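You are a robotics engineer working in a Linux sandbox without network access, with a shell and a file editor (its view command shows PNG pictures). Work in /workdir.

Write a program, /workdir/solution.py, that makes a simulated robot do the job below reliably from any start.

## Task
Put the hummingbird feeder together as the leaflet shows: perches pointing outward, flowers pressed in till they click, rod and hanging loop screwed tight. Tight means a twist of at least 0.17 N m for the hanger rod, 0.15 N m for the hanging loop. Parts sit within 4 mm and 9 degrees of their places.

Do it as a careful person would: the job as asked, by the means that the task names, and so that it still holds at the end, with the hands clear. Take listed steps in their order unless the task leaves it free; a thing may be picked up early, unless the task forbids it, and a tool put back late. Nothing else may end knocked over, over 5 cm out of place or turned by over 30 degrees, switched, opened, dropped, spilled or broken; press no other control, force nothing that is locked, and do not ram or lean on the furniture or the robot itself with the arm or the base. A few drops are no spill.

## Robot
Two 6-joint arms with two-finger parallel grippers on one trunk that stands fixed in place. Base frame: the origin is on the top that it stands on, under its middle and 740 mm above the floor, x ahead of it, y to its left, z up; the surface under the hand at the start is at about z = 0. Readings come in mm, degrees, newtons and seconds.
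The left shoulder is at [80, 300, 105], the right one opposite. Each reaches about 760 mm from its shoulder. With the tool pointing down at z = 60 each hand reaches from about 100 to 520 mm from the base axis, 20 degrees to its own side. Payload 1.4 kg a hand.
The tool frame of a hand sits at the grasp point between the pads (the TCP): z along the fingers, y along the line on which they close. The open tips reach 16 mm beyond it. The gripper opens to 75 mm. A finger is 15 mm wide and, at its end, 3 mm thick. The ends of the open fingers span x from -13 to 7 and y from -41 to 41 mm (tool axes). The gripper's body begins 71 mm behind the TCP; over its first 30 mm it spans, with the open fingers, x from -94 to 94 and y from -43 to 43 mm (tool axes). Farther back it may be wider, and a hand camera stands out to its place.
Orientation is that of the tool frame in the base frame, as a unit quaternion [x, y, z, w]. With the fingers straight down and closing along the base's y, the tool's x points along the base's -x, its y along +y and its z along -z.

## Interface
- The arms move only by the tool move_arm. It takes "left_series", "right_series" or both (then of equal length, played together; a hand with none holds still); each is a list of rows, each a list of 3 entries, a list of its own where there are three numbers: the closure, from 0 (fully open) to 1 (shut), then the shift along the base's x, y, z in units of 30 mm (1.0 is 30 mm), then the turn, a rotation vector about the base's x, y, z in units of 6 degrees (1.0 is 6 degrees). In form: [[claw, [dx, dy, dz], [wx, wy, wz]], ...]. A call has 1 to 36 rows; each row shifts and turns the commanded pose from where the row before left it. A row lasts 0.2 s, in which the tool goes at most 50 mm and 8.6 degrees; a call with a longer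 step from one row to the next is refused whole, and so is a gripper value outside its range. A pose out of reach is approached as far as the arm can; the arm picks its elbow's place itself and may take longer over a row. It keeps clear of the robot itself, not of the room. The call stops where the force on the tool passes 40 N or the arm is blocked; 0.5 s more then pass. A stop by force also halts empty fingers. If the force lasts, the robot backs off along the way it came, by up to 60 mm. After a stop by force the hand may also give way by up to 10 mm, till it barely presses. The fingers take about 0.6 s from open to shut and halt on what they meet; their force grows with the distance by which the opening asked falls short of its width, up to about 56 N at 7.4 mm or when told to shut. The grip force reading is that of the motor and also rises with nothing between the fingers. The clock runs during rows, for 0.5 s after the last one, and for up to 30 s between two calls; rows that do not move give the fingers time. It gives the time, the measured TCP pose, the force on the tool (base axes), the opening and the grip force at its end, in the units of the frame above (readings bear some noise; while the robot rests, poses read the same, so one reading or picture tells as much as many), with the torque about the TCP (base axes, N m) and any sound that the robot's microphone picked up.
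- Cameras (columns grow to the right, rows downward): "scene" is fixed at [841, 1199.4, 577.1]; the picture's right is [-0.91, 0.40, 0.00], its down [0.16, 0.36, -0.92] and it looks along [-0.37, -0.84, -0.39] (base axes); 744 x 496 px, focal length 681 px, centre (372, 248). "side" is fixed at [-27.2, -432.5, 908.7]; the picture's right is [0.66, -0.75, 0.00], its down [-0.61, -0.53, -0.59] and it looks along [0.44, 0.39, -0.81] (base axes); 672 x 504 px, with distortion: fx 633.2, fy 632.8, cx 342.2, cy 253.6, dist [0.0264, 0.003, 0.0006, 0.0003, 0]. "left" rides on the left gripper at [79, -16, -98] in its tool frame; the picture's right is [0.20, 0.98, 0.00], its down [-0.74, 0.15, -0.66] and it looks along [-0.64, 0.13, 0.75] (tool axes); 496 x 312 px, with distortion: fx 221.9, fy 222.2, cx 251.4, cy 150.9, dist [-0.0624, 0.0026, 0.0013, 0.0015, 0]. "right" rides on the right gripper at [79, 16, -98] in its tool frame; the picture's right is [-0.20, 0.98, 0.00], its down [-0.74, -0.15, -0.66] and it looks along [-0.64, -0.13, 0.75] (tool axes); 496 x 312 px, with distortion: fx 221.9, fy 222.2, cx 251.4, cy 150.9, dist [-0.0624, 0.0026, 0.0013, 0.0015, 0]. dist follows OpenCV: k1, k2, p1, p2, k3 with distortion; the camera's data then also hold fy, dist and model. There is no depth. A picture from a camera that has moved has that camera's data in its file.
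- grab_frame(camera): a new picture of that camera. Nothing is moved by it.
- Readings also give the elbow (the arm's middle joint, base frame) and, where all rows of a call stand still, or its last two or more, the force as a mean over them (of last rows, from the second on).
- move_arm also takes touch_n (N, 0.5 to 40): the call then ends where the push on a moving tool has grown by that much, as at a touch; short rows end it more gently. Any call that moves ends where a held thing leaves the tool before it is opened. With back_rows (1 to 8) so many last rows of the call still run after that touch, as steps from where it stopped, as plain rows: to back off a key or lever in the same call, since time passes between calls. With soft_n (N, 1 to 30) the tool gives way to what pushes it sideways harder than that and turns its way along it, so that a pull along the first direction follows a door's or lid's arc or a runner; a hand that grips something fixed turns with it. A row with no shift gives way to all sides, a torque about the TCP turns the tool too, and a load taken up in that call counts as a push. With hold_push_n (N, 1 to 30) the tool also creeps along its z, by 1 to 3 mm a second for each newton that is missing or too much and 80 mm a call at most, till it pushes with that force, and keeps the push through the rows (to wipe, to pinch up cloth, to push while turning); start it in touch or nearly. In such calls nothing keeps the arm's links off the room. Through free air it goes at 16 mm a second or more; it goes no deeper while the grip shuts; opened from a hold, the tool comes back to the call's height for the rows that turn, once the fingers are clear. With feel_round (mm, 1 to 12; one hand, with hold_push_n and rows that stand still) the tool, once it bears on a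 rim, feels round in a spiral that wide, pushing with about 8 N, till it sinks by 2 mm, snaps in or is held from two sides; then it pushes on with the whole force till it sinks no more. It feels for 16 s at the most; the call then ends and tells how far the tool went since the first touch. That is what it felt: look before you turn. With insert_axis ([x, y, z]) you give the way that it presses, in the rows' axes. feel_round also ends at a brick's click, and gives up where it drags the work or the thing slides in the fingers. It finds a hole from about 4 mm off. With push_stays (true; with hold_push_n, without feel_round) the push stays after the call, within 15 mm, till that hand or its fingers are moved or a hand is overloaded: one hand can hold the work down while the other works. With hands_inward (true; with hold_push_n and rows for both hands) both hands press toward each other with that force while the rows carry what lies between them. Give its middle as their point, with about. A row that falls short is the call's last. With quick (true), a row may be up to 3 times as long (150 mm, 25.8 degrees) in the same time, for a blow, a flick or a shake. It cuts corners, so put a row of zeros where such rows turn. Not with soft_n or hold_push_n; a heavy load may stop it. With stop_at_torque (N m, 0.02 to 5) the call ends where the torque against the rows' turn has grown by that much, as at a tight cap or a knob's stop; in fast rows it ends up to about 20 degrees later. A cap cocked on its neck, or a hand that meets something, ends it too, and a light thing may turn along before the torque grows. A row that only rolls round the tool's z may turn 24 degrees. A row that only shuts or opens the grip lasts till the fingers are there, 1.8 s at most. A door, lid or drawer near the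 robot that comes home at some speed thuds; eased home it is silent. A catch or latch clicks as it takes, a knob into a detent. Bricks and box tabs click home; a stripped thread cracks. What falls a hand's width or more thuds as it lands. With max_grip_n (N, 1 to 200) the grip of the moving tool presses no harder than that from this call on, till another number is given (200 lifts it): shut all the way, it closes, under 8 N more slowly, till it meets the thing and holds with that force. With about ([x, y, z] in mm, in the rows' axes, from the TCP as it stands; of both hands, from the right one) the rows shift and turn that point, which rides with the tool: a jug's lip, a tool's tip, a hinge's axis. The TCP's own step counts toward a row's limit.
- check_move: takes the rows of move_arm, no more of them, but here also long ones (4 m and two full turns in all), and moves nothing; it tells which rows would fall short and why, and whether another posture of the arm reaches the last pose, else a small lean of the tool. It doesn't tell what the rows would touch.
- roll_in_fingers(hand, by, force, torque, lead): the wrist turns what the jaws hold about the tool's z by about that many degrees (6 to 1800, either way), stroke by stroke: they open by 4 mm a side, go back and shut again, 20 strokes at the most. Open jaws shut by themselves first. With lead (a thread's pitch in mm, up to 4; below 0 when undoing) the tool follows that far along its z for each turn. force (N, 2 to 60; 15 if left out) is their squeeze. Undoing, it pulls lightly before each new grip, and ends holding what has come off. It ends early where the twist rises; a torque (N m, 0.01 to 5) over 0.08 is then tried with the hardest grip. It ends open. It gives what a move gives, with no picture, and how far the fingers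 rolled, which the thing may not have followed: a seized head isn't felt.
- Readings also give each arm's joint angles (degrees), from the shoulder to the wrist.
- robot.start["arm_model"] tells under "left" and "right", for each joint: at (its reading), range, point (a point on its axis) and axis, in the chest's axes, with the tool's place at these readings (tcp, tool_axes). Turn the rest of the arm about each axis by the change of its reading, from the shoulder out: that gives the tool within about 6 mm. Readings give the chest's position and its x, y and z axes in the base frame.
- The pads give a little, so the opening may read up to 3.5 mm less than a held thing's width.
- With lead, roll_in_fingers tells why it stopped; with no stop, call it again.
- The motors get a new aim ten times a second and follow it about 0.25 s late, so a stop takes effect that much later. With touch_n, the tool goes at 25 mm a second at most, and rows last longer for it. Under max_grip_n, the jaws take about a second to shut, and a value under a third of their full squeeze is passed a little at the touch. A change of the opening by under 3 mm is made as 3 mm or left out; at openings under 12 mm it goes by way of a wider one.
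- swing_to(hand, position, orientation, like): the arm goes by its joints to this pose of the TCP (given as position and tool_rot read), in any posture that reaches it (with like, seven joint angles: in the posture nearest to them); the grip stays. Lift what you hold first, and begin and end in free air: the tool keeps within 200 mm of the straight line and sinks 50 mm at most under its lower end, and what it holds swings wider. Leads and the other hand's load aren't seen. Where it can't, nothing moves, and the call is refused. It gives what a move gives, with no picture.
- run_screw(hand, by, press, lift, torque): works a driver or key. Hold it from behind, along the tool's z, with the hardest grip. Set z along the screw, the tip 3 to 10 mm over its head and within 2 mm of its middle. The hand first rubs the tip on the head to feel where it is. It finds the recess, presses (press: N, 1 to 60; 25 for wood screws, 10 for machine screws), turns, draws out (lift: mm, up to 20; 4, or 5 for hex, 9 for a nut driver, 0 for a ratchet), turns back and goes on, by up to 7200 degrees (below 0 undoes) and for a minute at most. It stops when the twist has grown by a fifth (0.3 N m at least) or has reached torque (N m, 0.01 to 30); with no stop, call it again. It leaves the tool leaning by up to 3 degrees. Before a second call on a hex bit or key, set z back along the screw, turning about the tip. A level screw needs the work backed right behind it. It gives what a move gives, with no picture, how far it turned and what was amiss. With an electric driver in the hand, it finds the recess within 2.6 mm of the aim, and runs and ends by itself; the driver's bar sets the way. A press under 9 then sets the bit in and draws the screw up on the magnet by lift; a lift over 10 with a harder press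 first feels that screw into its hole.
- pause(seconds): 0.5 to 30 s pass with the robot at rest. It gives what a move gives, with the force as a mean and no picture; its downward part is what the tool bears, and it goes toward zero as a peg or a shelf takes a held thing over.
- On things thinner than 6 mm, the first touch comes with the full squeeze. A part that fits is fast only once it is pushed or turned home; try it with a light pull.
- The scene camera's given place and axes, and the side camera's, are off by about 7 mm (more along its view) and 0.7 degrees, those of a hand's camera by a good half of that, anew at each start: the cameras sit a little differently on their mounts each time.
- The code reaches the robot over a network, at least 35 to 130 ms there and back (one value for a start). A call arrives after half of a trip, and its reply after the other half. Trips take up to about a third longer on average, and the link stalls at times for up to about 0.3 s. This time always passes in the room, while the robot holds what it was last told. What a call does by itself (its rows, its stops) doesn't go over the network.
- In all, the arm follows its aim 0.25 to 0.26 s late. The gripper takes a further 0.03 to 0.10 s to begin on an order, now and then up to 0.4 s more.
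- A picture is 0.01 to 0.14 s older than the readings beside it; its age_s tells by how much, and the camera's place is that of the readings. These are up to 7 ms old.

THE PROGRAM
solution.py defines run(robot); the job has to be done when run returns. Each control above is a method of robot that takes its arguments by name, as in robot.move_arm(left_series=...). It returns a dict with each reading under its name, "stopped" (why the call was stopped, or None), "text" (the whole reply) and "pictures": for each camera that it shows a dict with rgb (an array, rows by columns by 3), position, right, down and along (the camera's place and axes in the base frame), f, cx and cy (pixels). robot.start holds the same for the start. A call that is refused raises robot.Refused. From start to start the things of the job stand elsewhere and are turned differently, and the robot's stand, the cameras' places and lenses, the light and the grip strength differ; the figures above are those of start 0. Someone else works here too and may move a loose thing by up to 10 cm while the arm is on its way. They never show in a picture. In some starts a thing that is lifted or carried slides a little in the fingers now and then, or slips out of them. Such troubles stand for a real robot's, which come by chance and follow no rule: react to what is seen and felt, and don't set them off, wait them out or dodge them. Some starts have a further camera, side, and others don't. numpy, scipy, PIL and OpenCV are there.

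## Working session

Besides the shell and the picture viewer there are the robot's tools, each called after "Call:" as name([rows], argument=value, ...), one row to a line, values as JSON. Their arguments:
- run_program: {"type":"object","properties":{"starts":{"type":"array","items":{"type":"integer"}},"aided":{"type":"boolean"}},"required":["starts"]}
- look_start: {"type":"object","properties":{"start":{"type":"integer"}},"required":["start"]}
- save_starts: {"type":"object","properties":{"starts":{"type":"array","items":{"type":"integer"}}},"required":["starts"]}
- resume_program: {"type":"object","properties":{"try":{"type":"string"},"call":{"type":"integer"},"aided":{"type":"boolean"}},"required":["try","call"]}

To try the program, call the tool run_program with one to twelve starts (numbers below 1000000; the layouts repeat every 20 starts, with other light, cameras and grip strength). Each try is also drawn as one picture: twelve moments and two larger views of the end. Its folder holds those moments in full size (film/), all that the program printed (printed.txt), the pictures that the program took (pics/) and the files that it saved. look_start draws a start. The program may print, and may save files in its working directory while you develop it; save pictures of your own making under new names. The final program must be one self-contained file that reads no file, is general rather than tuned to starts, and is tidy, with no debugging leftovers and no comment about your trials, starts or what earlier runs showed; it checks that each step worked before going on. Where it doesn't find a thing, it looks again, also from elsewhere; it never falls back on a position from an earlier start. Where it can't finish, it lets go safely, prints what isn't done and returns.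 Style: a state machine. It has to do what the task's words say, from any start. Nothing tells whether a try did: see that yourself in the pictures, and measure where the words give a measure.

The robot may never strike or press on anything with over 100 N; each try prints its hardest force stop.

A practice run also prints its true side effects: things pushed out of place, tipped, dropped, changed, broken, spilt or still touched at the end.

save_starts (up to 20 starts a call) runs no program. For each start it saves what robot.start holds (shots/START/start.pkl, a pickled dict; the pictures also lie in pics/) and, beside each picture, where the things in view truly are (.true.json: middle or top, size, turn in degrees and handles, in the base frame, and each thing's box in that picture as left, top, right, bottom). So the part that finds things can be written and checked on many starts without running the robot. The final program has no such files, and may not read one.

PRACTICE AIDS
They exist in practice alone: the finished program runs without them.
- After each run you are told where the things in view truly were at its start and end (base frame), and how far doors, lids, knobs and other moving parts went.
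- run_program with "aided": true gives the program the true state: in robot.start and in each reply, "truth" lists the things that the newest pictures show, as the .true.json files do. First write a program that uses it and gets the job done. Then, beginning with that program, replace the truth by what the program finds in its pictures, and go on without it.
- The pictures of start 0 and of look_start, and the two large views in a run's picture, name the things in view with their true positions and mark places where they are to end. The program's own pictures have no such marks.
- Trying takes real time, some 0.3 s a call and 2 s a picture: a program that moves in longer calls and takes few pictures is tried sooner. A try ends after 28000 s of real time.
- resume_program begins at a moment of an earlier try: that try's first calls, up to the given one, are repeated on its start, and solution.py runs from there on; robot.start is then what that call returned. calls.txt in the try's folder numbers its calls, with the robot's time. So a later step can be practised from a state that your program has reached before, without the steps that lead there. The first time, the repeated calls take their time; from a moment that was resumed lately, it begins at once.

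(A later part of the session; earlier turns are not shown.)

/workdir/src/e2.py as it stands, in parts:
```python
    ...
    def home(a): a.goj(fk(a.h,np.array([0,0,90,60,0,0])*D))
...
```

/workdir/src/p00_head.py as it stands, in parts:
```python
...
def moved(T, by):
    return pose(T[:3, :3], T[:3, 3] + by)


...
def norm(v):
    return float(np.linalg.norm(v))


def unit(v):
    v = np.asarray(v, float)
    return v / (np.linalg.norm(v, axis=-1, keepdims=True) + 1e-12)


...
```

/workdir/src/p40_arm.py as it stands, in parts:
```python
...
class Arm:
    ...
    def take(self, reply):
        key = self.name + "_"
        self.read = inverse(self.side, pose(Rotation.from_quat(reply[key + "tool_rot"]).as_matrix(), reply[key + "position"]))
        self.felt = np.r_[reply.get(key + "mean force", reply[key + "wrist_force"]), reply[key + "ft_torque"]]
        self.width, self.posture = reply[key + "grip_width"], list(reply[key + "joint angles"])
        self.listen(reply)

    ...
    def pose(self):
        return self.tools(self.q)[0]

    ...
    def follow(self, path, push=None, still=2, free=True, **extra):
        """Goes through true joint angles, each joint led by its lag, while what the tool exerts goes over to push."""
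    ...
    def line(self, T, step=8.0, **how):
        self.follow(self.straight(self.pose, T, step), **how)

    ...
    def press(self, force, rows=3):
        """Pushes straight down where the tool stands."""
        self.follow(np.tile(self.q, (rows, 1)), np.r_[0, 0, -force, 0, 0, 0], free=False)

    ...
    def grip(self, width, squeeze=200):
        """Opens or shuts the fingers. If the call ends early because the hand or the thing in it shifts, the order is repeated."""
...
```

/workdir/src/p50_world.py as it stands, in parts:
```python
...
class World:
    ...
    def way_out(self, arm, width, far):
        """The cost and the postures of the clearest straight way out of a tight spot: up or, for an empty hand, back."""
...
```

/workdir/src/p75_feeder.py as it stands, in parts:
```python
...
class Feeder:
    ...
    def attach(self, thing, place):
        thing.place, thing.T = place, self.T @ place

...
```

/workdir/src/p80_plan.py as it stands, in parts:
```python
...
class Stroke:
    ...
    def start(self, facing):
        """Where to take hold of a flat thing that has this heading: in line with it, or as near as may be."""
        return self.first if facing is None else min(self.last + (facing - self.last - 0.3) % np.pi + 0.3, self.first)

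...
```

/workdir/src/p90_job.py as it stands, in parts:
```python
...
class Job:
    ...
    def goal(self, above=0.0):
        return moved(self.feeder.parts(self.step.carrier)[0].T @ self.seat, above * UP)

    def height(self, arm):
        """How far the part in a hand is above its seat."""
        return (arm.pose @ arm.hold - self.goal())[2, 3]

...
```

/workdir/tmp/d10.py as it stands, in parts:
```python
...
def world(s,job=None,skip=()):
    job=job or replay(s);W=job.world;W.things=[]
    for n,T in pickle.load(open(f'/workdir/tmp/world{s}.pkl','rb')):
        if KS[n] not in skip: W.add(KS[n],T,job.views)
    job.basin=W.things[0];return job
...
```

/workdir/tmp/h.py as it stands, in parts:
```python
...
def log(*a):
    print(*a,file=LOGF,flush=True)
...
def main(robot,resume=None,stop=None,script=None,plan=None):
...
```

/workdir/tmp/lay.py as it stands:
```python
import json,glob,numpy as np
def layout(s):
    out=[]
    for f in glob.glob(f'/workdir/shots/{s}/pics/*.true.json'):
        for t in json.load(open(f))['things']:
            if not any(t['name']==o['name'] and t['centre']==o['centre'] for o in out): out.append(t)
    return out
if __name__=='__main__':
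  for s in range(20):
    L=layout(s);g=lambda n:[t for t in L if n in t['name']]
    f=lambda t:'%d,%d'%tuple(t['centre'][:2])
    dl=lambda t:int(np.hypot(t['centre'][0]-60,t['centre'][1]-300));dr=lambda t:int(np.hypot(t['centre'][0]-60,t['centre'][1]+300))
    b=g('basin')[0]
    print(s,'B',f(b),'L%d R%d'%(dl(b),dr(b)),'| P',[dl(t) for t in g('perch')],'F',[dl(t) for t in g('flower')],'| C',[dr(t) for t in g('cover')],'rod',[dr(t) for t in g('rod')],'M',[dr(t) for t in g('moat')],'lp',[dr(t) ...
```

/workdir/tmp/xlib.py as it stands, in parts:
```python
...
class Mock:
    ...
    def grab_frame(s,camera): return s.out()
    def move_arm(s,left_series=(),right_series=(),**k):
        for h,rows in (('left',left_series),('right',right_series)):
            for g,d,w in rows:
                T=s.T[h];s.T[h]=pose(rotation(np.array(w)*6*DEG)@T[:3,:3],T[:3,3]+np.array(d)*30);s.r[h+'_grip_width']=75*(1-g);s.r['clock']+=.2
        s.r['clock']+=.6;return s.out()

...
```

```bash
cd /workdir && cat > tmp/x_rel.py <<'E'
from h import *
def script(job,robot,cycles=80):
    arm=job.move.arm;thing=arm.load;hold=arm.hold.copy();goal=job.goal();rng=np.random.default_rng(1)
    arm.line(moved(arm.pose,-job.height(arm)*UP),2.5,free=False)
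    for f in (3,9,16): arm.press(f,4)
    job.feeder.attach(thing,inv(job.feeder.T)@goal);T=goal@inv(hold)
    for k in range(cycles):
        arm.press(5);z0=arm.pose[2,3];arm.load=None
        c,path=job.world.way_out(arm,46,28.6)
        arm.grip(46);F=arm.felt.copy();p=arm.pose
        if k<2:
            for cam in('left','side'):
                try: robot.grab_frame(camera=cam)
                except Exception: pass
        try: arm.follow(path,FREE)
        except Trouble as e:
            log('CYCLE',k,'BLOW',e);robot.grab_frame(camera='left');robot.grab_frame(camera='scene');print('blow at',k);return
        log('CYCLE',k,'z %.1f -> %.1f'%(z0,p[2,3]),'xy',(p-T)[:2,3].round(1),'F',F[:3].round(1),'clicks',job.clicks)
        arm.line(moved(T,np.r_[rng.normal(0,.5,2),0]),4,free=False);arm.grip(0);arm.press(16,4)
    print('no blow')
E
cat > solution.py <<'E'
import sys;sys.path.insert(0,'/workdir/tmp')
import h,x_rel
def run(robot): h.main(robot,resume=('074_start355',357,'push_home'),script=x_rel.script)
E
grep -n "SOCKET_R\|RIM_Z\|FINGER_SLICES =" src/*.py | head; sed -n 1,45p src/p15_parts.py; sed -n 1,75p src/p80_plan.py
```

```text
src/p15_parts.py:2:SOCKET_R, SOCKET_Z, PORT_R, RIM_Z = 86.1, 25.9, 50.1, 34.1
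src/p15_parts.py:6:    bowl = lathe([(56, 0), (64, 7.4), (71.1, 29), (71.1, RIM_Z), (63.3, RIM_Z), (63.5, 7.8)], GREEN, 40)
src/p15_parts.py:7:    socket = [rect(SOCKET_R - 4.3, SOCKET_R + 4.3, -4.3, 4.3, z) for z in (SOCKET_Z, 10)]
src/p30_body.py:10:FINGER_SLICES = np.array([[-55, -82, 6.8, 4.0, 23.0], [-48, -64, 6.7, 3.2, 21.8], [-33, -46.2, 6.7, 2.0, 15.7],
src/p50_world.py:44:BASIN = Kind("basin", make_basin(), [drum(71.1, 0, RIM_Z, wall=8), drum(64, 0, 7.8), block(-7, 7, -7, 7, 0, 51.6), drum(3, 0, 67.3)]
src/p75_feeder.py:30:STEPS = [Step(PERCH, BASIN, [T @ shift(SOCKET_R, 0, 9) for T in QUARTERS], 360, 16.9),
src/p75_feeder.py:31:         Step(COVER, BASIN, [shift(z=RIM_Z)], 90, 17.5, 15.7),
# ---------------------------------------------------------------- the parts (mm, each standing on z = 0)
SOCKET_R, SOCKET_Z, PORT_R, RIM_Z = 86.1, 25.9, 50.1, 34.1


def make_basin():
    bowl = lathe([(56, 0), (64, 7.4), (71.1, 29), (71.1, RIM_Z), (63.3, RIM_Z), (63.5, 7.8)], GREEN, 40)
    socket = [rect(SOCKET_R - 4.3, SOCKET_R + 4.3, -4.3, 4.3, z) for z in (SOCKET_Z, 10)]
    lug = loft([rect(64, 94.7, -8.85, 8.85, z) for z in (8, SOCKET_Z)] + socket, GREEN)
    return bowl + fourfold(lug) + box(-7, 7, -7, 7, 2, 51.6, GREEN) + lathe([(2.85, 50), (2.85, 66.5), (2, 67.3)], BRASS, 12)


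def make_cover():
    rings = [circle(74.5, 0, 40), circle(74.5, 5.7, 40), circle(16.8, 5.7, 40), circle(16.8, 19.4, 40), square(14.7, 19.4, 40), square(14.7, 0, 40)]
    return loft(rings, RED, True) + fourfold(lathe([(4.8, 5.2), (4.8, 5.73)], HOLE, 12).at(shift(PORT_R)))


def make_flower():
    a = np.arange(40) * 9 * DEG
    off = wrap(a, 72 * DEG)
    r = 8.26 * np.cos(off) + np.sqrt(8.0 ** 2 - (8.26 * np.sin(off)) ** 2)
    petals = loft([np.c_[r * np.cos(a), r * np.sin(a), 0 * a + z] for z in (11.9, 20.3)], YELLOW)
    return petals + lathe([(2.8, 0), (4, 3.5), (4, 13)], YELLOW, 12) + lathe([(5.7, 19), (5.7, 20.7)], ORANGE, 12)


def make_perch():
    peg = loft([rect(-s, s, -s, s, z) for s, z in ((2.7, 0), (4.0, 3.2), (4.0, 18))], BLACK)
    arm = lathe([(2.85, 0), (2.85, 32)], BLACK, 10).at(pose(ry(np.pi / 2), (0, 0, 25.9)))
    bar = lathe([(2.85, -21), (2.85, 21)], BLACK, 10).at(pose(rx(np.pi / 2), (32, 0, 25.9)))
    return peg + box(-6.55, 6.55, -6.65, 6.65, 17.3, 30.5, BLACK) + arm + bar


def make_moat():
    return lathe([(22.7, 0), (24.7, 1.8), (24.7, 19.6), (21.7, 19.6), (21.9, 3.5), (7.1, 3.5), (7.1, 19.5), (3.1, 19.5), (3.1, 0)], COPPER, 28, True)


def make_rod():
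    return lathe([(12.1, 0), (12.1, 14.4), (3.75, 20.8), (3.75, 71.6), (8.85, 71.6), (8.85, 74.7), (2.75, 74.7), (2.75, 106.2)], BRASS, 16)


def make_loop():
    a = np.arange(8) * np.pi / 4
    ring = lathe(list(zip(13.65 + 2.55 * np.cos(a), 2.55 * np.sin(a))), BRASS, 16, True).at(pose(rx(np.pi / 2), (0, 0, 32.4)))
    return lathe([(3.1, 10), (3.1, 0), (9.85, 0), (9.85, 13.6), (3.4, 19.8)], BRASS, 16) + ring


# ---------------------------------------------------------------- choosing how to hold and where to put
def jaws_at(depth):
    """The tool's pose in the frame of the spot that its pads hold, so deep beyond the TCP."""
    return shift(1 + 0.4 * (9 - depth), 0, -depth)


class Grip:
    """All ways to hold a part at one spot across some directions about an axis, as tool poses in the part's frame.

    The hand leans from that axis by an angle between two leans; a positive one lifts its camera.
    A hand that comes askew, where there is no room to come square, swings the part into line as it shuts."""

    def __init__(self, kind, spot, across, width, depth=9.0, squeeze=25, leans=(-180, 180), price=0.0, axis=UP, askew=False):
        self.spot, self.width, self.squeeze, self.price = spot, width, squeeze, price
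        self.axis, self.flat = axis, len(across) <= 4
        frames = np.array([pose(align(UP, axis) @ rz(a * DEG) @ DOWNWARD, spot) for a in across])
        self.closings = frames[:, :3, 1]
        tools = frames[:, None] @ spins(1, np.arange(leans[0], leans[1] + 0.1, 7.5) * DEG)
        if askew:
            tools = tools[:, :, None] @ np.array([pose(rotation((x, 0, z))) for x, z, _ in circle(12 * DEG, 0, 8)])
        tools = tools.reshape(-1, 4, 4) @ jaws_at(depth)
        balls = carry(tools, hand_balls(0, width + 5 + 4 * askew))
        self.tools = tools[(distance_to(kind.solids, balls[..., :3].reshape(-1, 3)).reshape(len(tools), -1) - balls[..., 3]).min(1) > 0.5]

    def squared(self, hold):
        """A hold as the pads enforce it: the part is square to them and midway between them."""
        closing = hold[1, :3]
        across = self.closings[np.argmax(self.closings @ closing)] if self.flat else np.cross(np.cross(self.axis, closing), self.axis)
        spot = apply(hold, self.spot)
        return shift(y=-spot[1]) @ turned(hold, align(hold[:3, :3] @ across, Y_AXIS), spot)

    def play(self, T, closing):
        """How far a held part at pose T may be off: it can slide along the pads and swing round the line on which they close."""
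        axis = T[:3, :3] @ self.axis
        return spread((2.5, 0.6, 2.5), (0.7, 8, 0.7) if self.flat else (3, 8, 1.5), np.c_[axis, closing, np.cross(axis, closing)])


ALL_ROUND = range(0, 360, 15)
FIRM_GRIPS = {BASIN: [Grip(BASIN, (0, 0, 42), (0, 90, 180, 270), 14, squeeze=45, leans=(-30, 30))],
              PERCH: [Grip(PERCH, (0, 0, 24), (0, 180), 13.3, squeeze=30), Grip(PERCH, (14.2, 0, 25.9), (90, 270), 41.4, 7, price=2)],
              COVER: [Grip(COVER, (0, 0, 14), ALL_ROUND, 33.5, squeeze=45, leans=(-45, 45))],
              FLOWER: [Grip(FLOWER, (0, 0, 16.6), ALL_ROUND, 30, 11.5, 50, leans=(-22.5, 60))],
              ROD: [Grip(ROD, (0, 0, 89), ALL_ROUND, 5.5, 7, 40, leans=(-37.5, 37.5)), Grip(ROD, (0, 0, 8), ALL_ROUND, 24.2, squeeze=50, price=2),
                    Grip(ROD, (0, 0, 42), ALL_ROUND, 7.5, 8, 45, price=2.5)],
              MOAT: [Grip(MOAT, (0, 0, 11), ALL_ROUND, 49.4, squeeze=45)],
              LOOP: [Grip(LOOP, (0, 0, 7), ALL_ROUND, 19.7, squeeze=40)]}
# Grips that do for laying a part down elsewhere, but not for putting it in.
LOOSE_GRIPS = {PERCH: [Grip(PERCH, (32, y, 25.9), range(0, 360, 30), 5.7, price=4, axis=Y_AXIS * np.sign(y)) for y in (-14, 14)]
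               + [Grip(PERCH, (0, 0, 5), (0, 90, 180, 270), 8, 11, 35, price=2),
                  Grip(PERCH, (0, 0, 24), (0, 180), 13.3, squeeze=30, price=9, askew=True)],
               FLOWER: [Grip(FLOWER, (0, 0, 16.6), ALL_ROUND, 30, 11.5, 50), Grip(FLOWER, (0, 0, 6), ALL_ROUND, 8, 11, price=1)],
               MOAT: [Grip(MOAT, (0, 23.2, 13), (0, 180), 3, leans=(-30, 30), price=6)],
               LOOP: [Grip(LOOP, (0, 0, 32.4), ALL_ROUND, 32.4, 11, 40, price=4, axis=Y_AXIS)]
               + [Grip(LOOP, (0, 0, 32.4) + ry(a * DEG) @ (0, 0, 13.65), (a, a + 180), 5.1, 11, 40, price=5, axis=Y_AXIS) for a in (-90, -45, 45, 90)]
               + [Grip(LOOP, (0, 0, 7), ALL_ROUND, 19.7, squeeze=40, price=9, askew=True)]}
LIFT, SLACK = 35.0, 12.0   # how high a thing is lifted straight up; how much wider than it the jaws open
BASIN_WEIGHT = 11.0


def reach_cost(arm, tools, width, rise):
    """How awkward it is for an arm to come straight down to each of some tool poses, and to see there; infinite where it can't."""
    cost, balls = np.full(tools.shape[:-2], np.inf), hand_balls(arm.side, width)
    fair = tools[..., 2, 2] < -0.15
    fair[fair] = np.concatenate([(some[:, :3] @ balls[:, :3].T - balls[:, 3]).min(1) + some[:, 3] > 0.3
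                                 for some in np.array_split(tools[..., 2, :][fair], fair.sum() // 2000 + 1)])
    tools = tools[fair]
    room = np.minimum(arm.room(arm.reach(tools)), arm.room(arm.reach(shift(z=rise) @ tools)))
    lean, sight = np.arccos(-tools[:, 2, 2].clip(-1, 1)), tools[:, 2, :3] @ unit(arm.mount[:3, 3])
    awkward = 4 * np.exp(-np.maximum(room, 0) / 8) + (lean / (40 * DEG)) ** 2 + (np.maximum(0.55 - sight, 0) / 0.25) ** 2
    cost[fair] = np.where(room > 3, awkward, np.inf)
    return cost


def crowding(world, arm, tools, width, rise, skip=()):
    """How near an arm comes to things on the way down to each of some tool poses, as a cost."""
```

Call:
resume_program(try="074_start355", call=357, aided=true)

```text
start 355: the program ran to its end; ended at 1753 s after 488 calls; force stops 0; side effects: hb flower1 is still touched; picture: runs/076_start355/film.png
truly, at the start (base frame, mm): feeder basin middle [369.0, -38.0, 34.0], turned -84.0 degrees; feeder cover middle [220.0, -280.0, 10.0], turned -99.0 degrees; bird perch middle [475.0, 265.0, 6.0], turned 86.0 degrees; bird perch middle [289.0, 104.0, 6.0], turned -6.0 degrees; bird perch middle [129.0, 188.0, 6.0], turned -42.0 degrees; bird perch middle [203.0, 347.0, 6.0], turned 71.0 degrees; ant moat middle [209.0, -116.0, 10.0], turned -155.0 degrees; feeding flower middle [255.0, 404.0, 11.0], turned 63.0 degrees; feeding flower middle [204.0, 169.0, 11.0], turned 7.0 degrees; feeding flower middle [189.0, -36.0, 11.0], turned -101.0 degrees; feeding flower middle [383.0, 101.0, 11.0], turned 88.0 degrees; hanger rod middle [420.0, -260.0, 66.0], turned -90.0 degrees; hanging loop middle [472.0, -438.0, 8.0], turned 128.0 degrees; leaflet middle [590.0, -29.0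, 133.0], turned -91.0 degrees
truly, at the end (base frame, mm): feeder basin middle [310.0, -27.0, 34.0], turned -115.0 degrees; feeder cover middle [310.0, -27.0, 44.0], turned -25.0 degrees; bird perch middle [267.0, -117.0, 24.0], turned -115.0 degrees; bird perch middle [352.0, 64.0, 24.0], turned 65.0 degrees; bird perch middle [219.0, 16.0, 24.0], turned 155.0 degrees; bird perch middle [400.0, -69.0, 24.0], turned -25.0 degrees; ant moat middle [209.0, -116.0, 10.0], turned -155.0 degrees; feeding flower middle [265.0, -6.0, 40.0], turned 32.0 degrees; feeding flower middle [331.0, 18.0, 40.0], turned 6.0 degrees; feeding flower middle [289.0, -72.0, 40.0], turned -98.0 degrees; feeding flower middle [383.0, 101.0, 11.0], turned 88.0 degrees; hanger rod middle [420.0, -260.0, 66.0], turned -90.0 degrees; hanging loop middle [472.0, -438.0, 8.0], turned 128.0 degrees; leaflet middle [590.0, -29.0, 133.0], turned -91.0 degrees
no blow
```

```bash
cd /workdir && grep CYCLE runs/076_start355/log.txt | head -24; grep -c CYCLE runs/076_start355/log.txt; grep heard runs/076_start355/log.txt | sort | uniq -c; ls runs/076_start355/pics | head; sed -n 10,13p src/p30_body.py
```

```text
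CYCLE 0 z 57.5 -> 58.0 xy [ 0.7 -1.1] F [ 0.2 -0.2  0.5] clicks 3
CYCLE 1 z 58.9 -> 59.4 xy [-0.2 -1.3] F [-0.1 -0.1  0.2] clicks 3
CYCLE 2 z 59.8 -> 59.7 xy [ 1.5 -1.3] F [-0.3  0.2  1.2] clicks 3
CYCLE 3 z 59.3 -> 58.2 xy [ 0.3 -1.1] F [-0.6  0.4  1.2] clicks 3
CYCLE 4 z 59.3 -> 59.9 xy [ 0.8 -1.5] F [0.  0.  0.3] clicks 3
CYCLE 5 z 59.5 -> 58.6 xy [1.2 0.4] F [-0.6  0.7  1.1] clicks 3
CYCLE 6 z 61.3 -> 59.0 xy [2.1 0. ] F [-0.6  0.9  1.1] clicks 3
CYCLE 7 z 63.0 -> 60.3 xy [-0.9  0.1] F [-1.1  1.1  0.7] clicks 3
CYCLE 8 z 61.3 -> 61.7 xy [-0.4 -0.8] F [-0.2 -0.1  0.2] clicks 3
CYCLE 9 z 59.2 -> 60.1 xy [ 0.2 -1.3] F [ 0.3 -0.3  0.5] clicks 3
CYCLE 10 z 60.2 -> 60.1 xy [ 0. -2.] F [-0.8  1.   1. ] clicks 3
CYCLE 11 z 62.3 -> 60.6 xy [ 1.1 -1.3] F [-0.6  0.8  1. ] clicks 3
CYCLE 12 z 61.7 -> 62.0 xy [ 0.7 -1.7] F [ 0.3 -0.2  0.2] clicks 3
CYCLE 13 z 63.6 -> 62.3 xy [ 0.2 -0.6] F [ 0.2 -0.1  1.4] clicks 3
CYCLE 14 z 60.7 -> 60.6 xy [-0.5 -0.9] F [-0.7  1.1  0.7] clicks 3
CYCLE 15 z 61.4 -> 61.3 xy [ 0.3 -2.5] F [-0.1  0.5  1.6] clicks 3
CYCLE 16 z 62.9 -> 62.0 xy [-1.2 -1.2] F [-0.8  1.2  0.8] clicks 3
CYCLE 17 z 61.2 -> 61.7 xy [-1.3 -1.7] F [0.1 0.  0.1] clicks 3
CYCLE 18 z 60.3 -> 60.6 xy [-0.6 -2.2] F [0.  0.3 0.1] clicks 3
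CYCLE 19 z 59.5 -> 60.0 xy [-3.1 -1.7] F [-0.   0.2  0.3] clicks 3
CYCLE 20 z 59.7 -> 60.1 xy [-1.2 -2.2] F [ 0.1 -0.   0.4] clicks 3
CYCLE 21 z 58.9 -> 57.7 xy [-3.9 -1.5] F [ 0.3 -0.   1.7] clicks 3
CYCLE 22 z 59.5 -> 58.9 xy [-2.8 -3.5] F [-0.3  0.8  1.2] clicks 3
CYCLE 23 z 59.1 -> 59.8 xy [-1.  -3.4] F [ 0.1  0.1 -0.1] clicks 3
80
      1   heard snap
412_left.json
412_left.png
413_side.json
413_side.png
420_left.json
420_left.png
421_side.json
421_side.png
FINGER_SLICES = np.array([[-55, -82, 6.8, 4.0, 23.0], [-48, -64, 6.7, 3.2, 21.8], [-33, -46.2, 6.7, 2.0, 15.7],
                          [-18, -33.5, 6.9, 1.2, 8.7], [-3, -18.8, 6.4, 0.0, 5.6], [8, -9.7, 6.4, 0.0, 3.9],
                          [13, -4.9, 6.6, 0.0, 2.5], [14, -2.2, 4.5, 0.0, 2.0]])
```

```bash
cd /workdir; cat > solution.py <<'E'
def run(robot):
    print(robot.start["text"][-500:])
    robot.grab_frame(camera="left")
E
```

```text
(no output)
```

Call:
resume_program(try="074_start355", call=364, aided=true)

```text
start 355: the program ran to its end; ended at 778 s after 1 calls; force stops 1, the hardest at 458 N; side effects: none; picture: runs/077_start355/film.png
truly, at the start (base frame, mm): feeder basin middle [369.0, -38.0, 34.0], turned -84.0 degrees; feeder cover middle [220.0, -280.0, 10.0], turned -99.0 degrees; bird perch middle [475.0, 265.0, 6.0], turned 86.0 degrees; bird perch middle [289.0, 104.0, 6.0], turned -6.0 degrees; bird perch middle [129.0, 188.0, 6.0], turned -42.0 degrees; bird perch middle [203.0, 347.0, 6.0], turned 71.0 degrees; ant moat middle [209.0, -116.0, 10.0], turned -155.0 degrees; feeding flower middle [255.0, 404.0, 11.0], turned 63.0 degrees; feeding flower middle [204.0, 169.0, 11.0], turned 7.0 degrees; feeding flower middle [189.0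, -36.0, 11.0], turned -101.0 degrees; feeding flower middle [383.0, 101.0, 11.0], turned 88.0 degrees; hanger rod middle [420.0, -260.0, 66.0], turned -90.0 degrees; hanging loop middle [472.0, -438.0, 8.0], turned 128.0 degrees; leaflet middle [590.0, -29.0, 133.0], turned -91.0 degrees
truly, at the end (base frame, mm): feeder basin middle [153.0, -56.0, 37.0], turned 11.0 degrees; feeder cover middle [319.0, -30.0, 31.0], turned 160.0 degrees; bird perch middle [251.0, -37.0, 24.0], turned 11.0 degrees; bird perch middle [349.0, -257.0, 13.0], turned 143.0 degrees; bird perch middle [271.0, -94.0, 6.0], turned 62.0 degrees; ant moat middle [160.0, -202.0, 10.0], turned -177.0 degrees; feeding flower middle [363.0, -47.0, 15.0], turned -141.0 degrees; feeding flower middle [303.0, -77.0, 36.0], turned -170.0 degrees; feeding flower middle [332.0, 17.0, 19.0], turned 87.0 degrees; feeding flower middle [383.0, 101.0, 11.0], turned 88.0 degrees; hanger rod middle [420.0, -260.0, 66.0], turned -90.0 degrees; hanging loop middle [472.0, -438.0, 8.0], turned 128.0 degrees; leaflet middle [590.0, -29.0, 133.0], turned -91.0 degrees
ht_grip_width: 54.0
right_grasp_force: 0.1
right_joint angles: [-39.1, -22.9, 0.0, 62.0, 73.1, 88.3, 0.3]
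right_elbow: [-4.1, -248.0, 347.9]
left joints allow a turn about the tool's z of: [150.0, -90.0]
chest position: [0.1, 0.1, 105.0]
chest axes: [[1.0, 0.0, 0.0], [0.0, 1.0, 0.0], [0.0, 0.0, 1.0]]
stops so far: 1, the hardest at 458 N
stopped in row 5 (left hand): the force on the tool passed its limit at 458 N (the readings are from after the stop); the commanded pose is now the measured one
```

```bash
cd /workdir && cat > solution.py <<'E'
def run(robot):
    print(robot.start["text"][:330])
    r=robot.pause(seconds=3)
    print(r["text"][:330], r.get("heard"), r["stopped"])
    for cam in ("left","scene","side"):
        r=robot.grab_frame(camera=cam)
        print(cam,[(t["name"],t["centre"],t["yaw"],t["tilt"]) for t in r["truth"] if any(k in t["name"] for k in("basin","cover","flower","perch"))])
E
```

```text
(no output)
```

Call:
resume_program(try="074_start355", call=363, aided=true)

```text
start 355: the program ran to its end; ended at 780 s after 4 calls; force stops 0; side effects: none; picture: runs/078_start355/film.png
truly, at the start (base frame, mm): feeder basin middle [369.0, -38.0, 34.0], turned -84.0 degrees; feeder cover middle [220.0, -280.0, 10.0], turned -99.0 degrees; bird perch middle [475.0, 265.0, 6.0], turned 86.0 degrees; bird perch middle [289.0, 104.0, 6.0], turned -6.0 degrees; bird perch middle [129.0, 188.0, 6.0], turned -42.0 degrees; bird perch middle [203.0, 347.0, 6.0], turned 71.0 degrees; ant moat middle [209.0, -116.0, 10.0], turned -155.0 degrees; feeding flower middle [255.0, 404.0, 11.0], turned 63.0 degrees; feeding flower middle [204.0, 169.0, 11.0], turned 7.0 degrees; feeding flower middle [189.0, -36.0, 11.0], turned -101.0 degrees; feeding flower middle [383.0, 101.0, 11.0], turned 88.0 degrees; hanger rod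 middle [420.0, -260.0, 66.0], turned -90.0 degrees; hanging loop middle [472.0, -438.0, 8.0], turned 128.0 degrees; leaflet middle [590.0, -29.0, 133.0], turned -91.0 degrees
truly, at the end (base frame, mm): feeder basin middle [310.0, -25.0, 34.0], turned -114.0 degrees; feeder cover middle [310.0, -25.0, 44.0], turned -19.0 degrees; bird perch middle [270.0, -117.0, 24.0], turned -114.0 degrees; bird perch middle [351.0, 67.0, 24.0], turned 66.0 degrees; bird perch middle [219.0, 16.0, 24.0], turned 156.0 degrees; bird perch middle [402.0, -65.0, 24.0], turned -24.0 degrees; ant moat middle [209.0, -116.0, 10.0], turned -155.0 degrees; feeding flower middle [263.0, -8.0, 40.0], turned 38.0 degrees; feeding flower middle [327.0, 22.0, 40.0], turned 11.0 degrees; feeding flower middle [294.0, -72.0, 40.0], turned -92.0 degrees; feeding flower middle [383.0, 101.0, 11.0], turned 88.0 degrees; hanger rod middle [420.0, -260.0, 66.0], turned -90.0 degrees; hanging loop middle [472.0, -438.0, 8.0], turned 128.0 degrees; leaflet middle [590.0, -29.0, 133.0], turned -91.0 degrees
clock: 776.3
left_position: [324.6, 16.2, 60.9]
left_tool_rot: [0.178, 0.982, -0.016, 0.061]
left_wrist_force: [-0.1, -0.2, 0.3]
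left_mean force: [0.18, -0.35, 0.37]
left_ft_torque: [0.02, -0.01, -0.03]
left_grip_width: 45.8
left_grasp_force: 0.0
left_joint angles: [45.4, 29.2, 0.0, 81.6, 62.4, 92.5, 24.7]
left_elbow: [164.0, 19
clock: 779.9
left_position: [324.5, 16.2, 60.8]
left_tool_rot: [0.178, 0.982, -0.016, 0.061]
left_wrist_force: [-0.2, -0.2, 0.6]
left_mean force: [0.14, -0.23, 0.3]
left_ft_torque: [-0.02, 0.01, 0.02]
left_grip_width: 45.8
left_grasp_force: 0.1
left_joint angles: [45.4, 29.2, 0.0, 81.6, 62.4, 92.5, 24.7]
left_elbow: [164.0, 193. None None
left [('feeder basin', [310.0, -25.0, 34.0], -114.0, 0), ('feeder cover', [310.0, -25.0, 44.0], -19.0, 0), ('bird perch', [270.0, -117.0, 24.0], -114.0, 3), ('bird perch', [351.0, 67.0, 24.0], 66.0, 3), ('bird perch', [219.0, 16.0, 24.0], 156.0, 3), ('bird perch', [402.0, -65.0, 24.0], -24.0, 3), ('feeding flower', [263.0, -8.0, 40.0], 38.0, 0), ('feeding flower', [327.0, 22.0, 40.0], 11.0, 0), ('feeding flower', [294.0, -72.0, 40.0], -92.0, 0), ('feeding flower', [383.0, 101.0, 11.0], 88.0, 0)]
scene [('feeder basin', [310.0, -25.0, 34.0], -114.0, 0), ('feeder cover', [310.0, -25.0, 44.0], -19.0, 0), ('bird perch', [270.0, -117.0, 24.0], -114.0, 3), ('bird perch', [351.0, 67.0, 24.0], 66.0, 3), ('bird perch', [219.0, 16.0, 24.0], 156.0, 3), ('bird perch', [402.0, -65.0, 24.0], -24.0, 3), ('feeding flower', [263.0, -8.0, 40.0], 38.0, 0), ('feeding flower', [327.0, 22.0, 40.0], 11.0, 0), ('feeding flower', [294.0, -72.0, 40.0], -92.0, 0), ('feeding flower', [383.0, 101.0, 11.0], 88.0, 0)]
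side [('feeder basin', [310.0, -25.0, 34.0], -114.0, 0), ('feeder cover', [310.0, -25.0, 44.0], -19.0, 0), ('bird perch', [270.0, -117.0, 24.0], -114.0, 3), ('bird perch', [351.0, 67.0, 24.0], 66.0, 3), ('bird perch', [219.0, 16.0, 24.0], 156.0, 3), ('bird perch', [402.0, -65.0, 24.0], -24.0, 3), ('feeding flower', [263.0, -8.0, 40.0], 38.0, 0), ('feeding flower', [327.0, 22.0, 40.0], 11.0, 0), ('feeding flower', [294.0, -72.0, 40.0], -92.0, 0), ('feeding flower', [383.0, 101.0, 11.0], 88.0, 0)]
```

```bash
cd /workdir && ls runs/078_start355/pics; python - <<'E'
import cv2,glob,numpy as np
P=sorted(glob.glob('runs/078_start355/pics/*left.png'))[-1];S=sorted(glob.glob('runs/078_start355/pics/*side.png'))[-1];C=sorted(glob.glob('runs/078_start355/pics/*scene.png'))[-1]
a=cv2.resize(cv2.imread(P)[20:220,120:340],(660,600),interpolation=cv2.INTER_CUBIC)
import json
def crop(f,pt,h):
    d=json.load(open(f[:-4]+'.json'));v=np.array(pt)-d['position'];x,y,z=[v@np.array(d[k]) for k in('right','down','along')]
    u,w=int(d['cx']+d['f']*x/z),int(d['cy']+d['f']*y/z);return cv2.resize(cv2.imread(f)[w-h:w+h,u-h:u+h],(600,600),interpolation=cv2.INTER_CUBIC)
cv2.imwrite('tmp/o.png',np.hstack([a,crop(C,(320,10,60),55),crop(S,(320,10,60),70)]))
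E
```

```text
414_left.json
414_left.png
415_scene.json
415_scene.png
416_side.json
416_side.png
```

View /workdir/tmp/o.png

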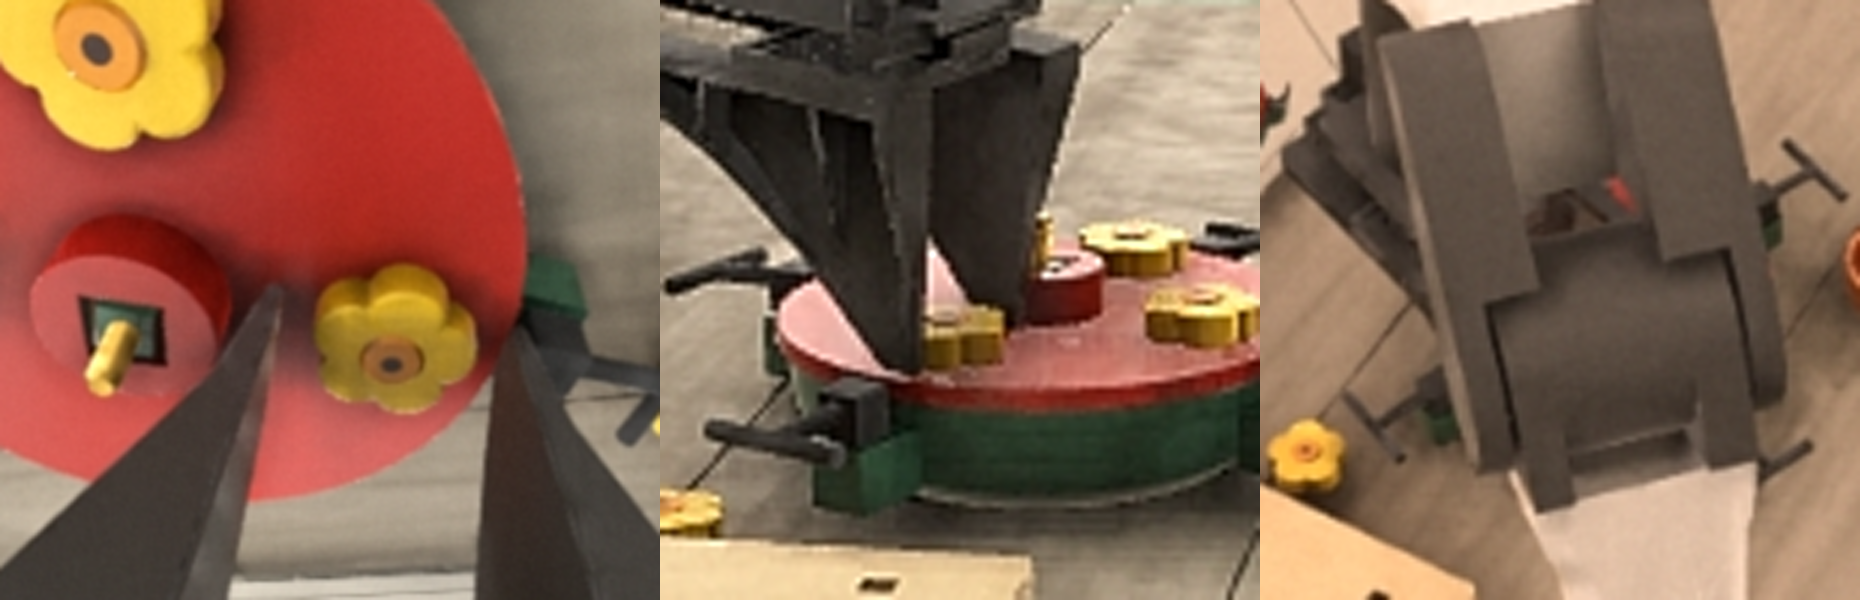

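```bash
cd /workdir && cat > solution.py <<'E'
def run(robot):
    c=1-46/75
    def state(r): return [(t["name"][7:],t["centre"],t["yaw"]) for t in r["truth"] if any(k in t["name"] for k in("basin","cover"))]
    def check(r,what):
        if r.get("heard") or r["stopped"]:
            print(what,r["clock"],r.get("heard"),r["stopped"],r["left_position"],state(robot.grab_frame(camera="scene")));return True
    r=robot.move_arm(left_series=[[c,[0,0,0.1],[0,0,0]]]*11+[[c,[0,0,0],[0,0,0]]]*2,max_grip_n=200)
    print(r["left_position"],r["left_wrist_force"])
    if check(r,"retreat"): return
    r=robot.move_arm(left_series=[[c,[0,0,0.6],[0,0,0]]]*5)
    for k in range(24):
        if check(robot.pause(seconds=30),"pause"): return
        if k%6==0: print(k,state(robot.grab_frame(camera="scene")))
    print("quiet",state(robot.grab_frame(camera="scene")))
E
```

```text
(no output)
```

Call:
resume_program(try="074_start355", call=363, aided=true)

```text
start 355: the program ran to its end; ended at 1516 s after 31 calls; force stops 0; side effects: none; picture: runs/079_start355/film.png
truly, at the start (base frame, mm): feeder basin middle [369.0, -38.0, 34.0], turned -84.0 degrees; feeder cover middle [220.0, -280.0, 10.0], turned -99.0 degrees; bird perch middle [475.0, 265.0, 6.0], turned 86.0 degrees; bird perch middle [289.0, 104.0, 6.0], turned -6.0 degrees; bird perch middle [129.0, 188.0, 6.0], turned -42.0 degrees; bird perch middle [203.0, 347.0, 6.0], turned 71.0 degrees; ant moat middle [209.0, -116.0, 10.0], turned -155.0 degrees; feeding flower middle [255.0, 404.0, 11.0], turned 63.0 degrees; feeding flower middle [204.0, 169.0, 11.0], turned 7.0 degrees; feeding flower middle [189.0, -36.0, 11.0], turned -101.0 degrees; feeding flower middle [383.0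, 101.0, 11.0], turned 88.0 degrees; hanger rod middle [420.0, -260.0, 66.0], turned -90.0 degrees; hanging loop middle [472.0, -438.0, 8.0], turned 128.0 degrees; leaflet middle [590.0, -29.0, 133.0], turned -91.0 degrees
truly, at the end (base frame, mm): feeder basin middle [310.0, -25.0, 34.0], turned -114.0 degrees; feeder cover middle [310.0, -25.0, 44.0], turned -19.0 degrees; bird perch middle [270.0, -117.0, 24.0], turned -114.0 degrees; bird perch middle [351.0, 67.0, 24.0], turned 66.0 degrees; bird perch middle [219.0, 16.0, 24.0], turned 156.0 degrees; bird perch middle [402.0, -65.0, 24.0], turned -24.0 degrees; ant moat middle [209.0, -116.0, 10.0], turned -155.0 degrees; feeding flower middle [263.0, -8.0, 40.0], turned 38.0 degrees; feeding flower middle [327.0, 22.0, 40.0], turned 11.0 degrees; feeding flower middle [294.0, -72.0, 40.0], turned -92.0 degrees; feeding flower middle [383.0, 101.0, 11.0], turned 88.0 degrees; hanger rod middle [420.0, -260.0, 66.0], turned -90.0 degrees; hanging loop middle [472.0, -438.0, 8.0], turned 128.0 degrees; leaflet middle [590.0, -29.0, 133.0], turned -91.0 degrees
[324.2, 17.5, 82.2] [-2.8, 1.9, -0.6]
0 [('basin', [310.0, -25.0, 34.0], -114.0), ('cover', [310.0, -25.0, 44.0], -19.0)]
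6 [('basin', [310.0, -25.0, 34.0], -114.0), ('cover', [310.0, -25.0, 44.0], -19.0)]
12 [('basin', [310.0, -25.0, 34.0], -114.0), ('cover', [310.0, -25.0, 44.0], -19.0)]
18 [('basin', [310.0, -25.0, 34.0], -114.0), ('cover', [310.0, -25.0, 44.0], -19.0)]
quiet [('basin', [310.0, -25.0, 34.0], -114.0), ('cover', [310.0, -25.0, 44.0], -19.0)]
```

```bash
cd /workdir && cat > solution.py <<'E'
import numpy as np
def run(robot):
    c=1-46/75;rng=np.random.default_rng(0);home=np.array(robot.start["left_position"]);at=home.copy()
    def state(r): return [(t["name"][7:],t["centre"],t["yaw"]) for t in r["truth"] if any(k in t["name"] for k in("basin","cover"))]
    top=0
    for k in range(130):
        rows=[];p=np.zeros(3) if k==0 else last
        for _ in range(3):
            for goal in (np.r_[rng.normal(0,2,2),18],np.r_[rng.normal(0,1.2,2),rng.uniform(-4,1)]):
                rows+=[[c,((goal-p)/6/30).tolist(),[0,0,0]]]*6;p=goal
        last=p
        r=robot.move_arm(left_series=rows,max_grip_n=200)
        top=max(top,np.linalg.norm(r["left_wrist_force"]))
        if r.get("heard") or r["stopped"]:
            print(k,r["clock"],r.get("heard"),r["stopped"],r["left_position"],state(robot.grab_frame(camera="scene")));return
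        if k%32==0: print(k,r["left_position"],r["left_wrist_force"],state(robot.grab_frame(camera="scene")))
    print("quiet",top,state(robot.grab_frame(camera="scene")))
E
```

```text
(no output)
```

Call:
resume_program(try="074_start355", call=363, aided=true)

```text
start 355: the program ran to its end; ended at 786 s after 4 calls; force stops 1, the hardest at 71 N; side effects: none; picture: runs/080_start355/film.png
truly, at the start (base frame, mm): feeder basin middle [369.0, -38.0, 34.0], turned -84.0 degrees; feeder cover middle [220.0, -280.0, 10.0], turned -99.0 degrees; bird perch middle [475.0, 265.0, 6.0], turned 86.0 degrees; bird perch middle [289.0, 104.0, 6.0], turned -6.0 degrees; bird perch middle [129.0, 188.0, 6.0], turned -42.0 degrees; bird perch middle [203.0, 347.0, 6.0], turned 71.0 degrees; ant moat middle [209.0, -116.0, 10.0], turned -155.0 degrees; feeding flower middle [255.0, 404.0, 11.0], turned 63.0 degrees; feeding flower middle [204.0, 169.0, 11.0], turned 7.0 degrees; feeding flower middle [189.0, -36.0, 11.0], turned -101.0 degrees; feeding flower middle [383.0, 101.0, 11.0], turned 88.0 degrees; hanger rod middle [420.0, -260.0, 66.0], turned -90.0 degrees; hanging loop middle [472.0, -438.0, 8.0], turned 128.0 degrees; leaflet middle [590.0, -29.0, 133.0], turned -91.0 degrees
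truly, at the end (base frame, mm): feeder basin middle [308.0, -25.0, 34.0], turned -115.0 degrees; feeder cover middle [308.0, -25.0, 44.0], turned -29.0 degrees; bird perch middle [264.0, -115.0, 24.0], turned -117.0 degrees; bird perch middle [351.0, 65.0, 24.0], turned 64.0 degrees; bird perch middle [218.0, 18.0, 24.0], turned 155.0 degrees; bird perch middle [398.0, -69.0, 24.0], turned -30.0 degrees; ant moat middle [209.0, -116.0, 10.0], turned -155.0 degrees; feeding flower middle [264.0, -1.0, 40.0], turned 29.0 degrees; feeding flower middle [332.0, 19.0, 40.0], turned 2.0 degrees; feeding flower middle [284.0, -69.0, 40.0], turned -101.0 degrees; feeding flower middle [383.0, 101.0, 11.0], turned 88.0 degrees; hanger rod middle [420.0, -260.0, 66.0], turned -90.0 degrees; hanging loop middle [472.0, -438.0, 8.0], turned 128.0 degrees; leaflet middle [590.0, -29.0, 133.0], turned -91.0 degrees
0 [322.0, 17.4, 59.2] [0.9, -1.4, 5.9] [('basin', [310.0, -25.0, 34.0], -114.0), ('cover', [310.0, -25.0, 44.0], -19.0)]
1 785.9 None stopped in row 6 (left hand): the force on the tool passed its limit at 71 N (the readings are from after the stop); the commanded pose is now the measured one [319.4, 16.5, 68.1] [('basin', [308.0, -25.0, 34.0], -115.0), ('cover', [308.0, -25.0, 44.0], -29.0)]
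```

```bash
cd /workdir
cat > tmp/x_sweep.py <<'E'
from h import *
def script(job,robot,outs=(3,0,-2,-4,-6),passes=10,width=46):
    arm=job.move.arm;arm.take(robot.r.start);hold=arm.hold;goal=job.goal();T=goal@inv(hold)
    job.feeder.attach(arm.load,inv(job.feeder.T)@goal);arm.load=None;arm.push=FREE;arm.closure=1-46/75;arm.aim=arm.read.copy();arm.adrift=True
    print('at',(arm.pose-T)[:3,3].round(1))
    out=unit((goal[:3,3]-job.feeder.T[:3,3])*(1,1,0));side=np.cross(UP,out);rng=np.random.default_rng(0)
    if width!=46: arm.grip(width)
    def state(): return [(t["name"][7:],t["centre"],t["yaw"]) for t in robot.grab_frame(camera='scene')["truth"] if any(k in t["name"] for k in("basin","cover"))]
    for o in outs:
        n=0;F=[]
        for k in range(passes):
            off=o*out+rng.uniform(-3,3)*side
            try:
                arm.line(moved(T,off+14*UP),3,free=False);arm.line(moved(T,off+0*UP),2,free=False);F.append(norm(arm.felt[:3]))
                p=arm.pose;arm.line(moved(T,off+16*UP),2,free=False)
            except Trouble as e:
                n+=1;d=(arm.pose-T)[:3,3];print(' jolt',o,k,str(e)[26:110],'out %.1f side %.1f up %.1f'%(d@out,d@side,d[2]),state())
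                if 'thud' in str(robot.last.get('heard')): return
        d=(p-T)[:3,3];print('out',o,'(%.1f)'%(d@out),'jolts',n,'F',np.round(F,1).tolist(),state())
E
cat > solution.py <<'E'
import sys;sys.path.insert(0,'/workdir/tmp')
import h,x_sweep
def run(robot): h.main(robot,resume=('074_start355',357,'push_home'),script=x_sweep.script)
E
grep -n "class Counted" -A12 tmp/xlib.py
```

```text
39:class Counted:
40-    def __init__(s,robot): s.r=robot;s.n=0;s.start=robot.start;s.Refused=robot.Refused;s.last=robot.start
41-    def __getattr__(s,k):
42-        def f(**a):
43-            s.n+=1;s.last=getattr(s.r,k)(**a)
44-            for key,val in s.last.items():
45-                if key not in s.start and key not in('stopped','text') and 'mean force' not in key and 'joints allow' not in key and key not in('heard','taken') and k!='check_move': print('KEY',key,str(val)[:150])
46-            for w in ('click','crack','thud'):
47-                if w in s.last.get('text',''): t=s.last['text'];i=t.index(w);print('TEXT',repr(t[max(0,i-60):i+60]))
48-            return s.last
49-        return f
50-def pinches(centre,closing,depth,step=10):
51-    out=[]
```

Call:
resume_program(try="074_start355", call=363, aided=true)

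```text
start 355: the program ran to its end; ended at 1093 s after 155 calls; force stops 0; side effects: none; picture: runs/081_start355/film.png
truly, at the start (base frame, mm): feeder basin middle [369.0, -38.0, 34.0], turned -84.0 degrees; feeder cover middle [220.0, -280.0, 10.0], turned -99.0 degrees; bird perch middle [475.0, 265.0, 6.0], turned 86.0 degrees; bird perch middle [289.0, 104.0, 6.0], turned -6.0 degrees; bird perch middle [129.0, 188.0, 6.0], turned -42.0 degrees; bird perch middle [203.0, 347.0, 6.0], turned 71.0 degrees; ant moat middle [209.0, -116.0, 10.0], turned -155.0 degrees; feeding flower middle [255.0, 404.0, 11.0], turned 63.0 degrees; feeding flower middle [204.0, 169.0, 11.0], turned 7.0 degrees; feeding flower middle [189.0, -36.0, 11.0], turned -101.0 degrees; feeding flower middle [383.0, 101.0, 11.0], turned 88.0 degrees; hanger rod middle [420.0, -260.0, 66.0], turned -90.0 degrees; hanging loop middle [472.0, -438.0, 8.0], turned 128.0 degrees; leaflet middle [590.0, -29.0, 133.0], turned -91.0 degrees
truly, at the end (base frame, mm): feeder basin middle [308.0, -25.0, 34.0], turned -115.0 degrees; feeder cover middle [308.0, -26.0, 44.0], turned -28.0 degrees; bird perch middle [265.0, -116.0, 24.0], turned -115.0 degrees; bird perch middle [351.0, 65.0, 24.0], turned 65.0 degrees; bird perch middle [217.0, 18.0, 24.0], turned 155.0 degrees; bird perch middle [398.0, -69.0, 24.0], turned -27.0 degrees; ant moat middle [209.0, -116.0, 10.0], turned -155.0 degrees; feeding flower middle [264.0, -2.0, 40.0], turned 29.0 degrees; feeding flower middle [331.0, 18.0, 40.0], turned 2.0 degrees; feeding flower middle [285.0, -70.0, 40.0], turned -100.0 degrees; feeding flower middle [383.0, 101.0, 11.0], turned 88.0 degrees;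 hanger rod middle [420.0, -260.0, 66.0], turned -90.0 degrees; hanging loop middle [472.0, -438.0, 8.0], turned 128.0 degrees; leaflet middle [590.0, -29.0, 133.0], turned -91.0 degrees
at [ 0.3 -1.  -0.7]
out 3 (2.8) jolts 0 F [4.7, 4.5, 1.5, 2.2, 4.4, 3.1, 2.5, 2.5, 2.2, 4.7] [('basin', [308.0, -25.0, 34.0], -115.0), ('cover', [308.0, -25.0, 44.0], -29.0)]
out 0 (-1.8) jolts 0 F [4.6, 5.1, 5.0, 5.1, 4.5, 5.0, 4.5, 1.7, 1.2, 2.1] [('basin', [308.0, -25.0, 34.0], -115.0), ('cover', [308.0, -25.0, 44.0], -29.0)]
out -2 (-3.4) jolts 0 F [4.8, 5.4, 4.7, 2.4, 1.4, 5.3, 4.8, 3.6, 1.8, 1.1] [('basin', [308.0, -25.0, 34.0], -115.0), ('cover', [308.0, -25.0, 44.0], -29.0)]
out -4 (-4.6) jolts 0 F [1.1, 7.1, 4.8, 4.8, 1.4, 5.5, 5.0, 4.2, 5.2, 5.0] [('basin', [308.0, -25.0, 34.0], -115.0), ('cover', [308.0, -25.0, 44.0], -29.0)]
out -6 (-4.3) jolts 0 F [3.3, 1.8, 4.8, 2.1, 1.5, 4.8, 2.6, 4.7, 3.3, 4.5] [('basin', [308.0, -25.0, 34.0], -115.0), ('cover', [308.0, -26.0, 44.0], -28.0)]
```

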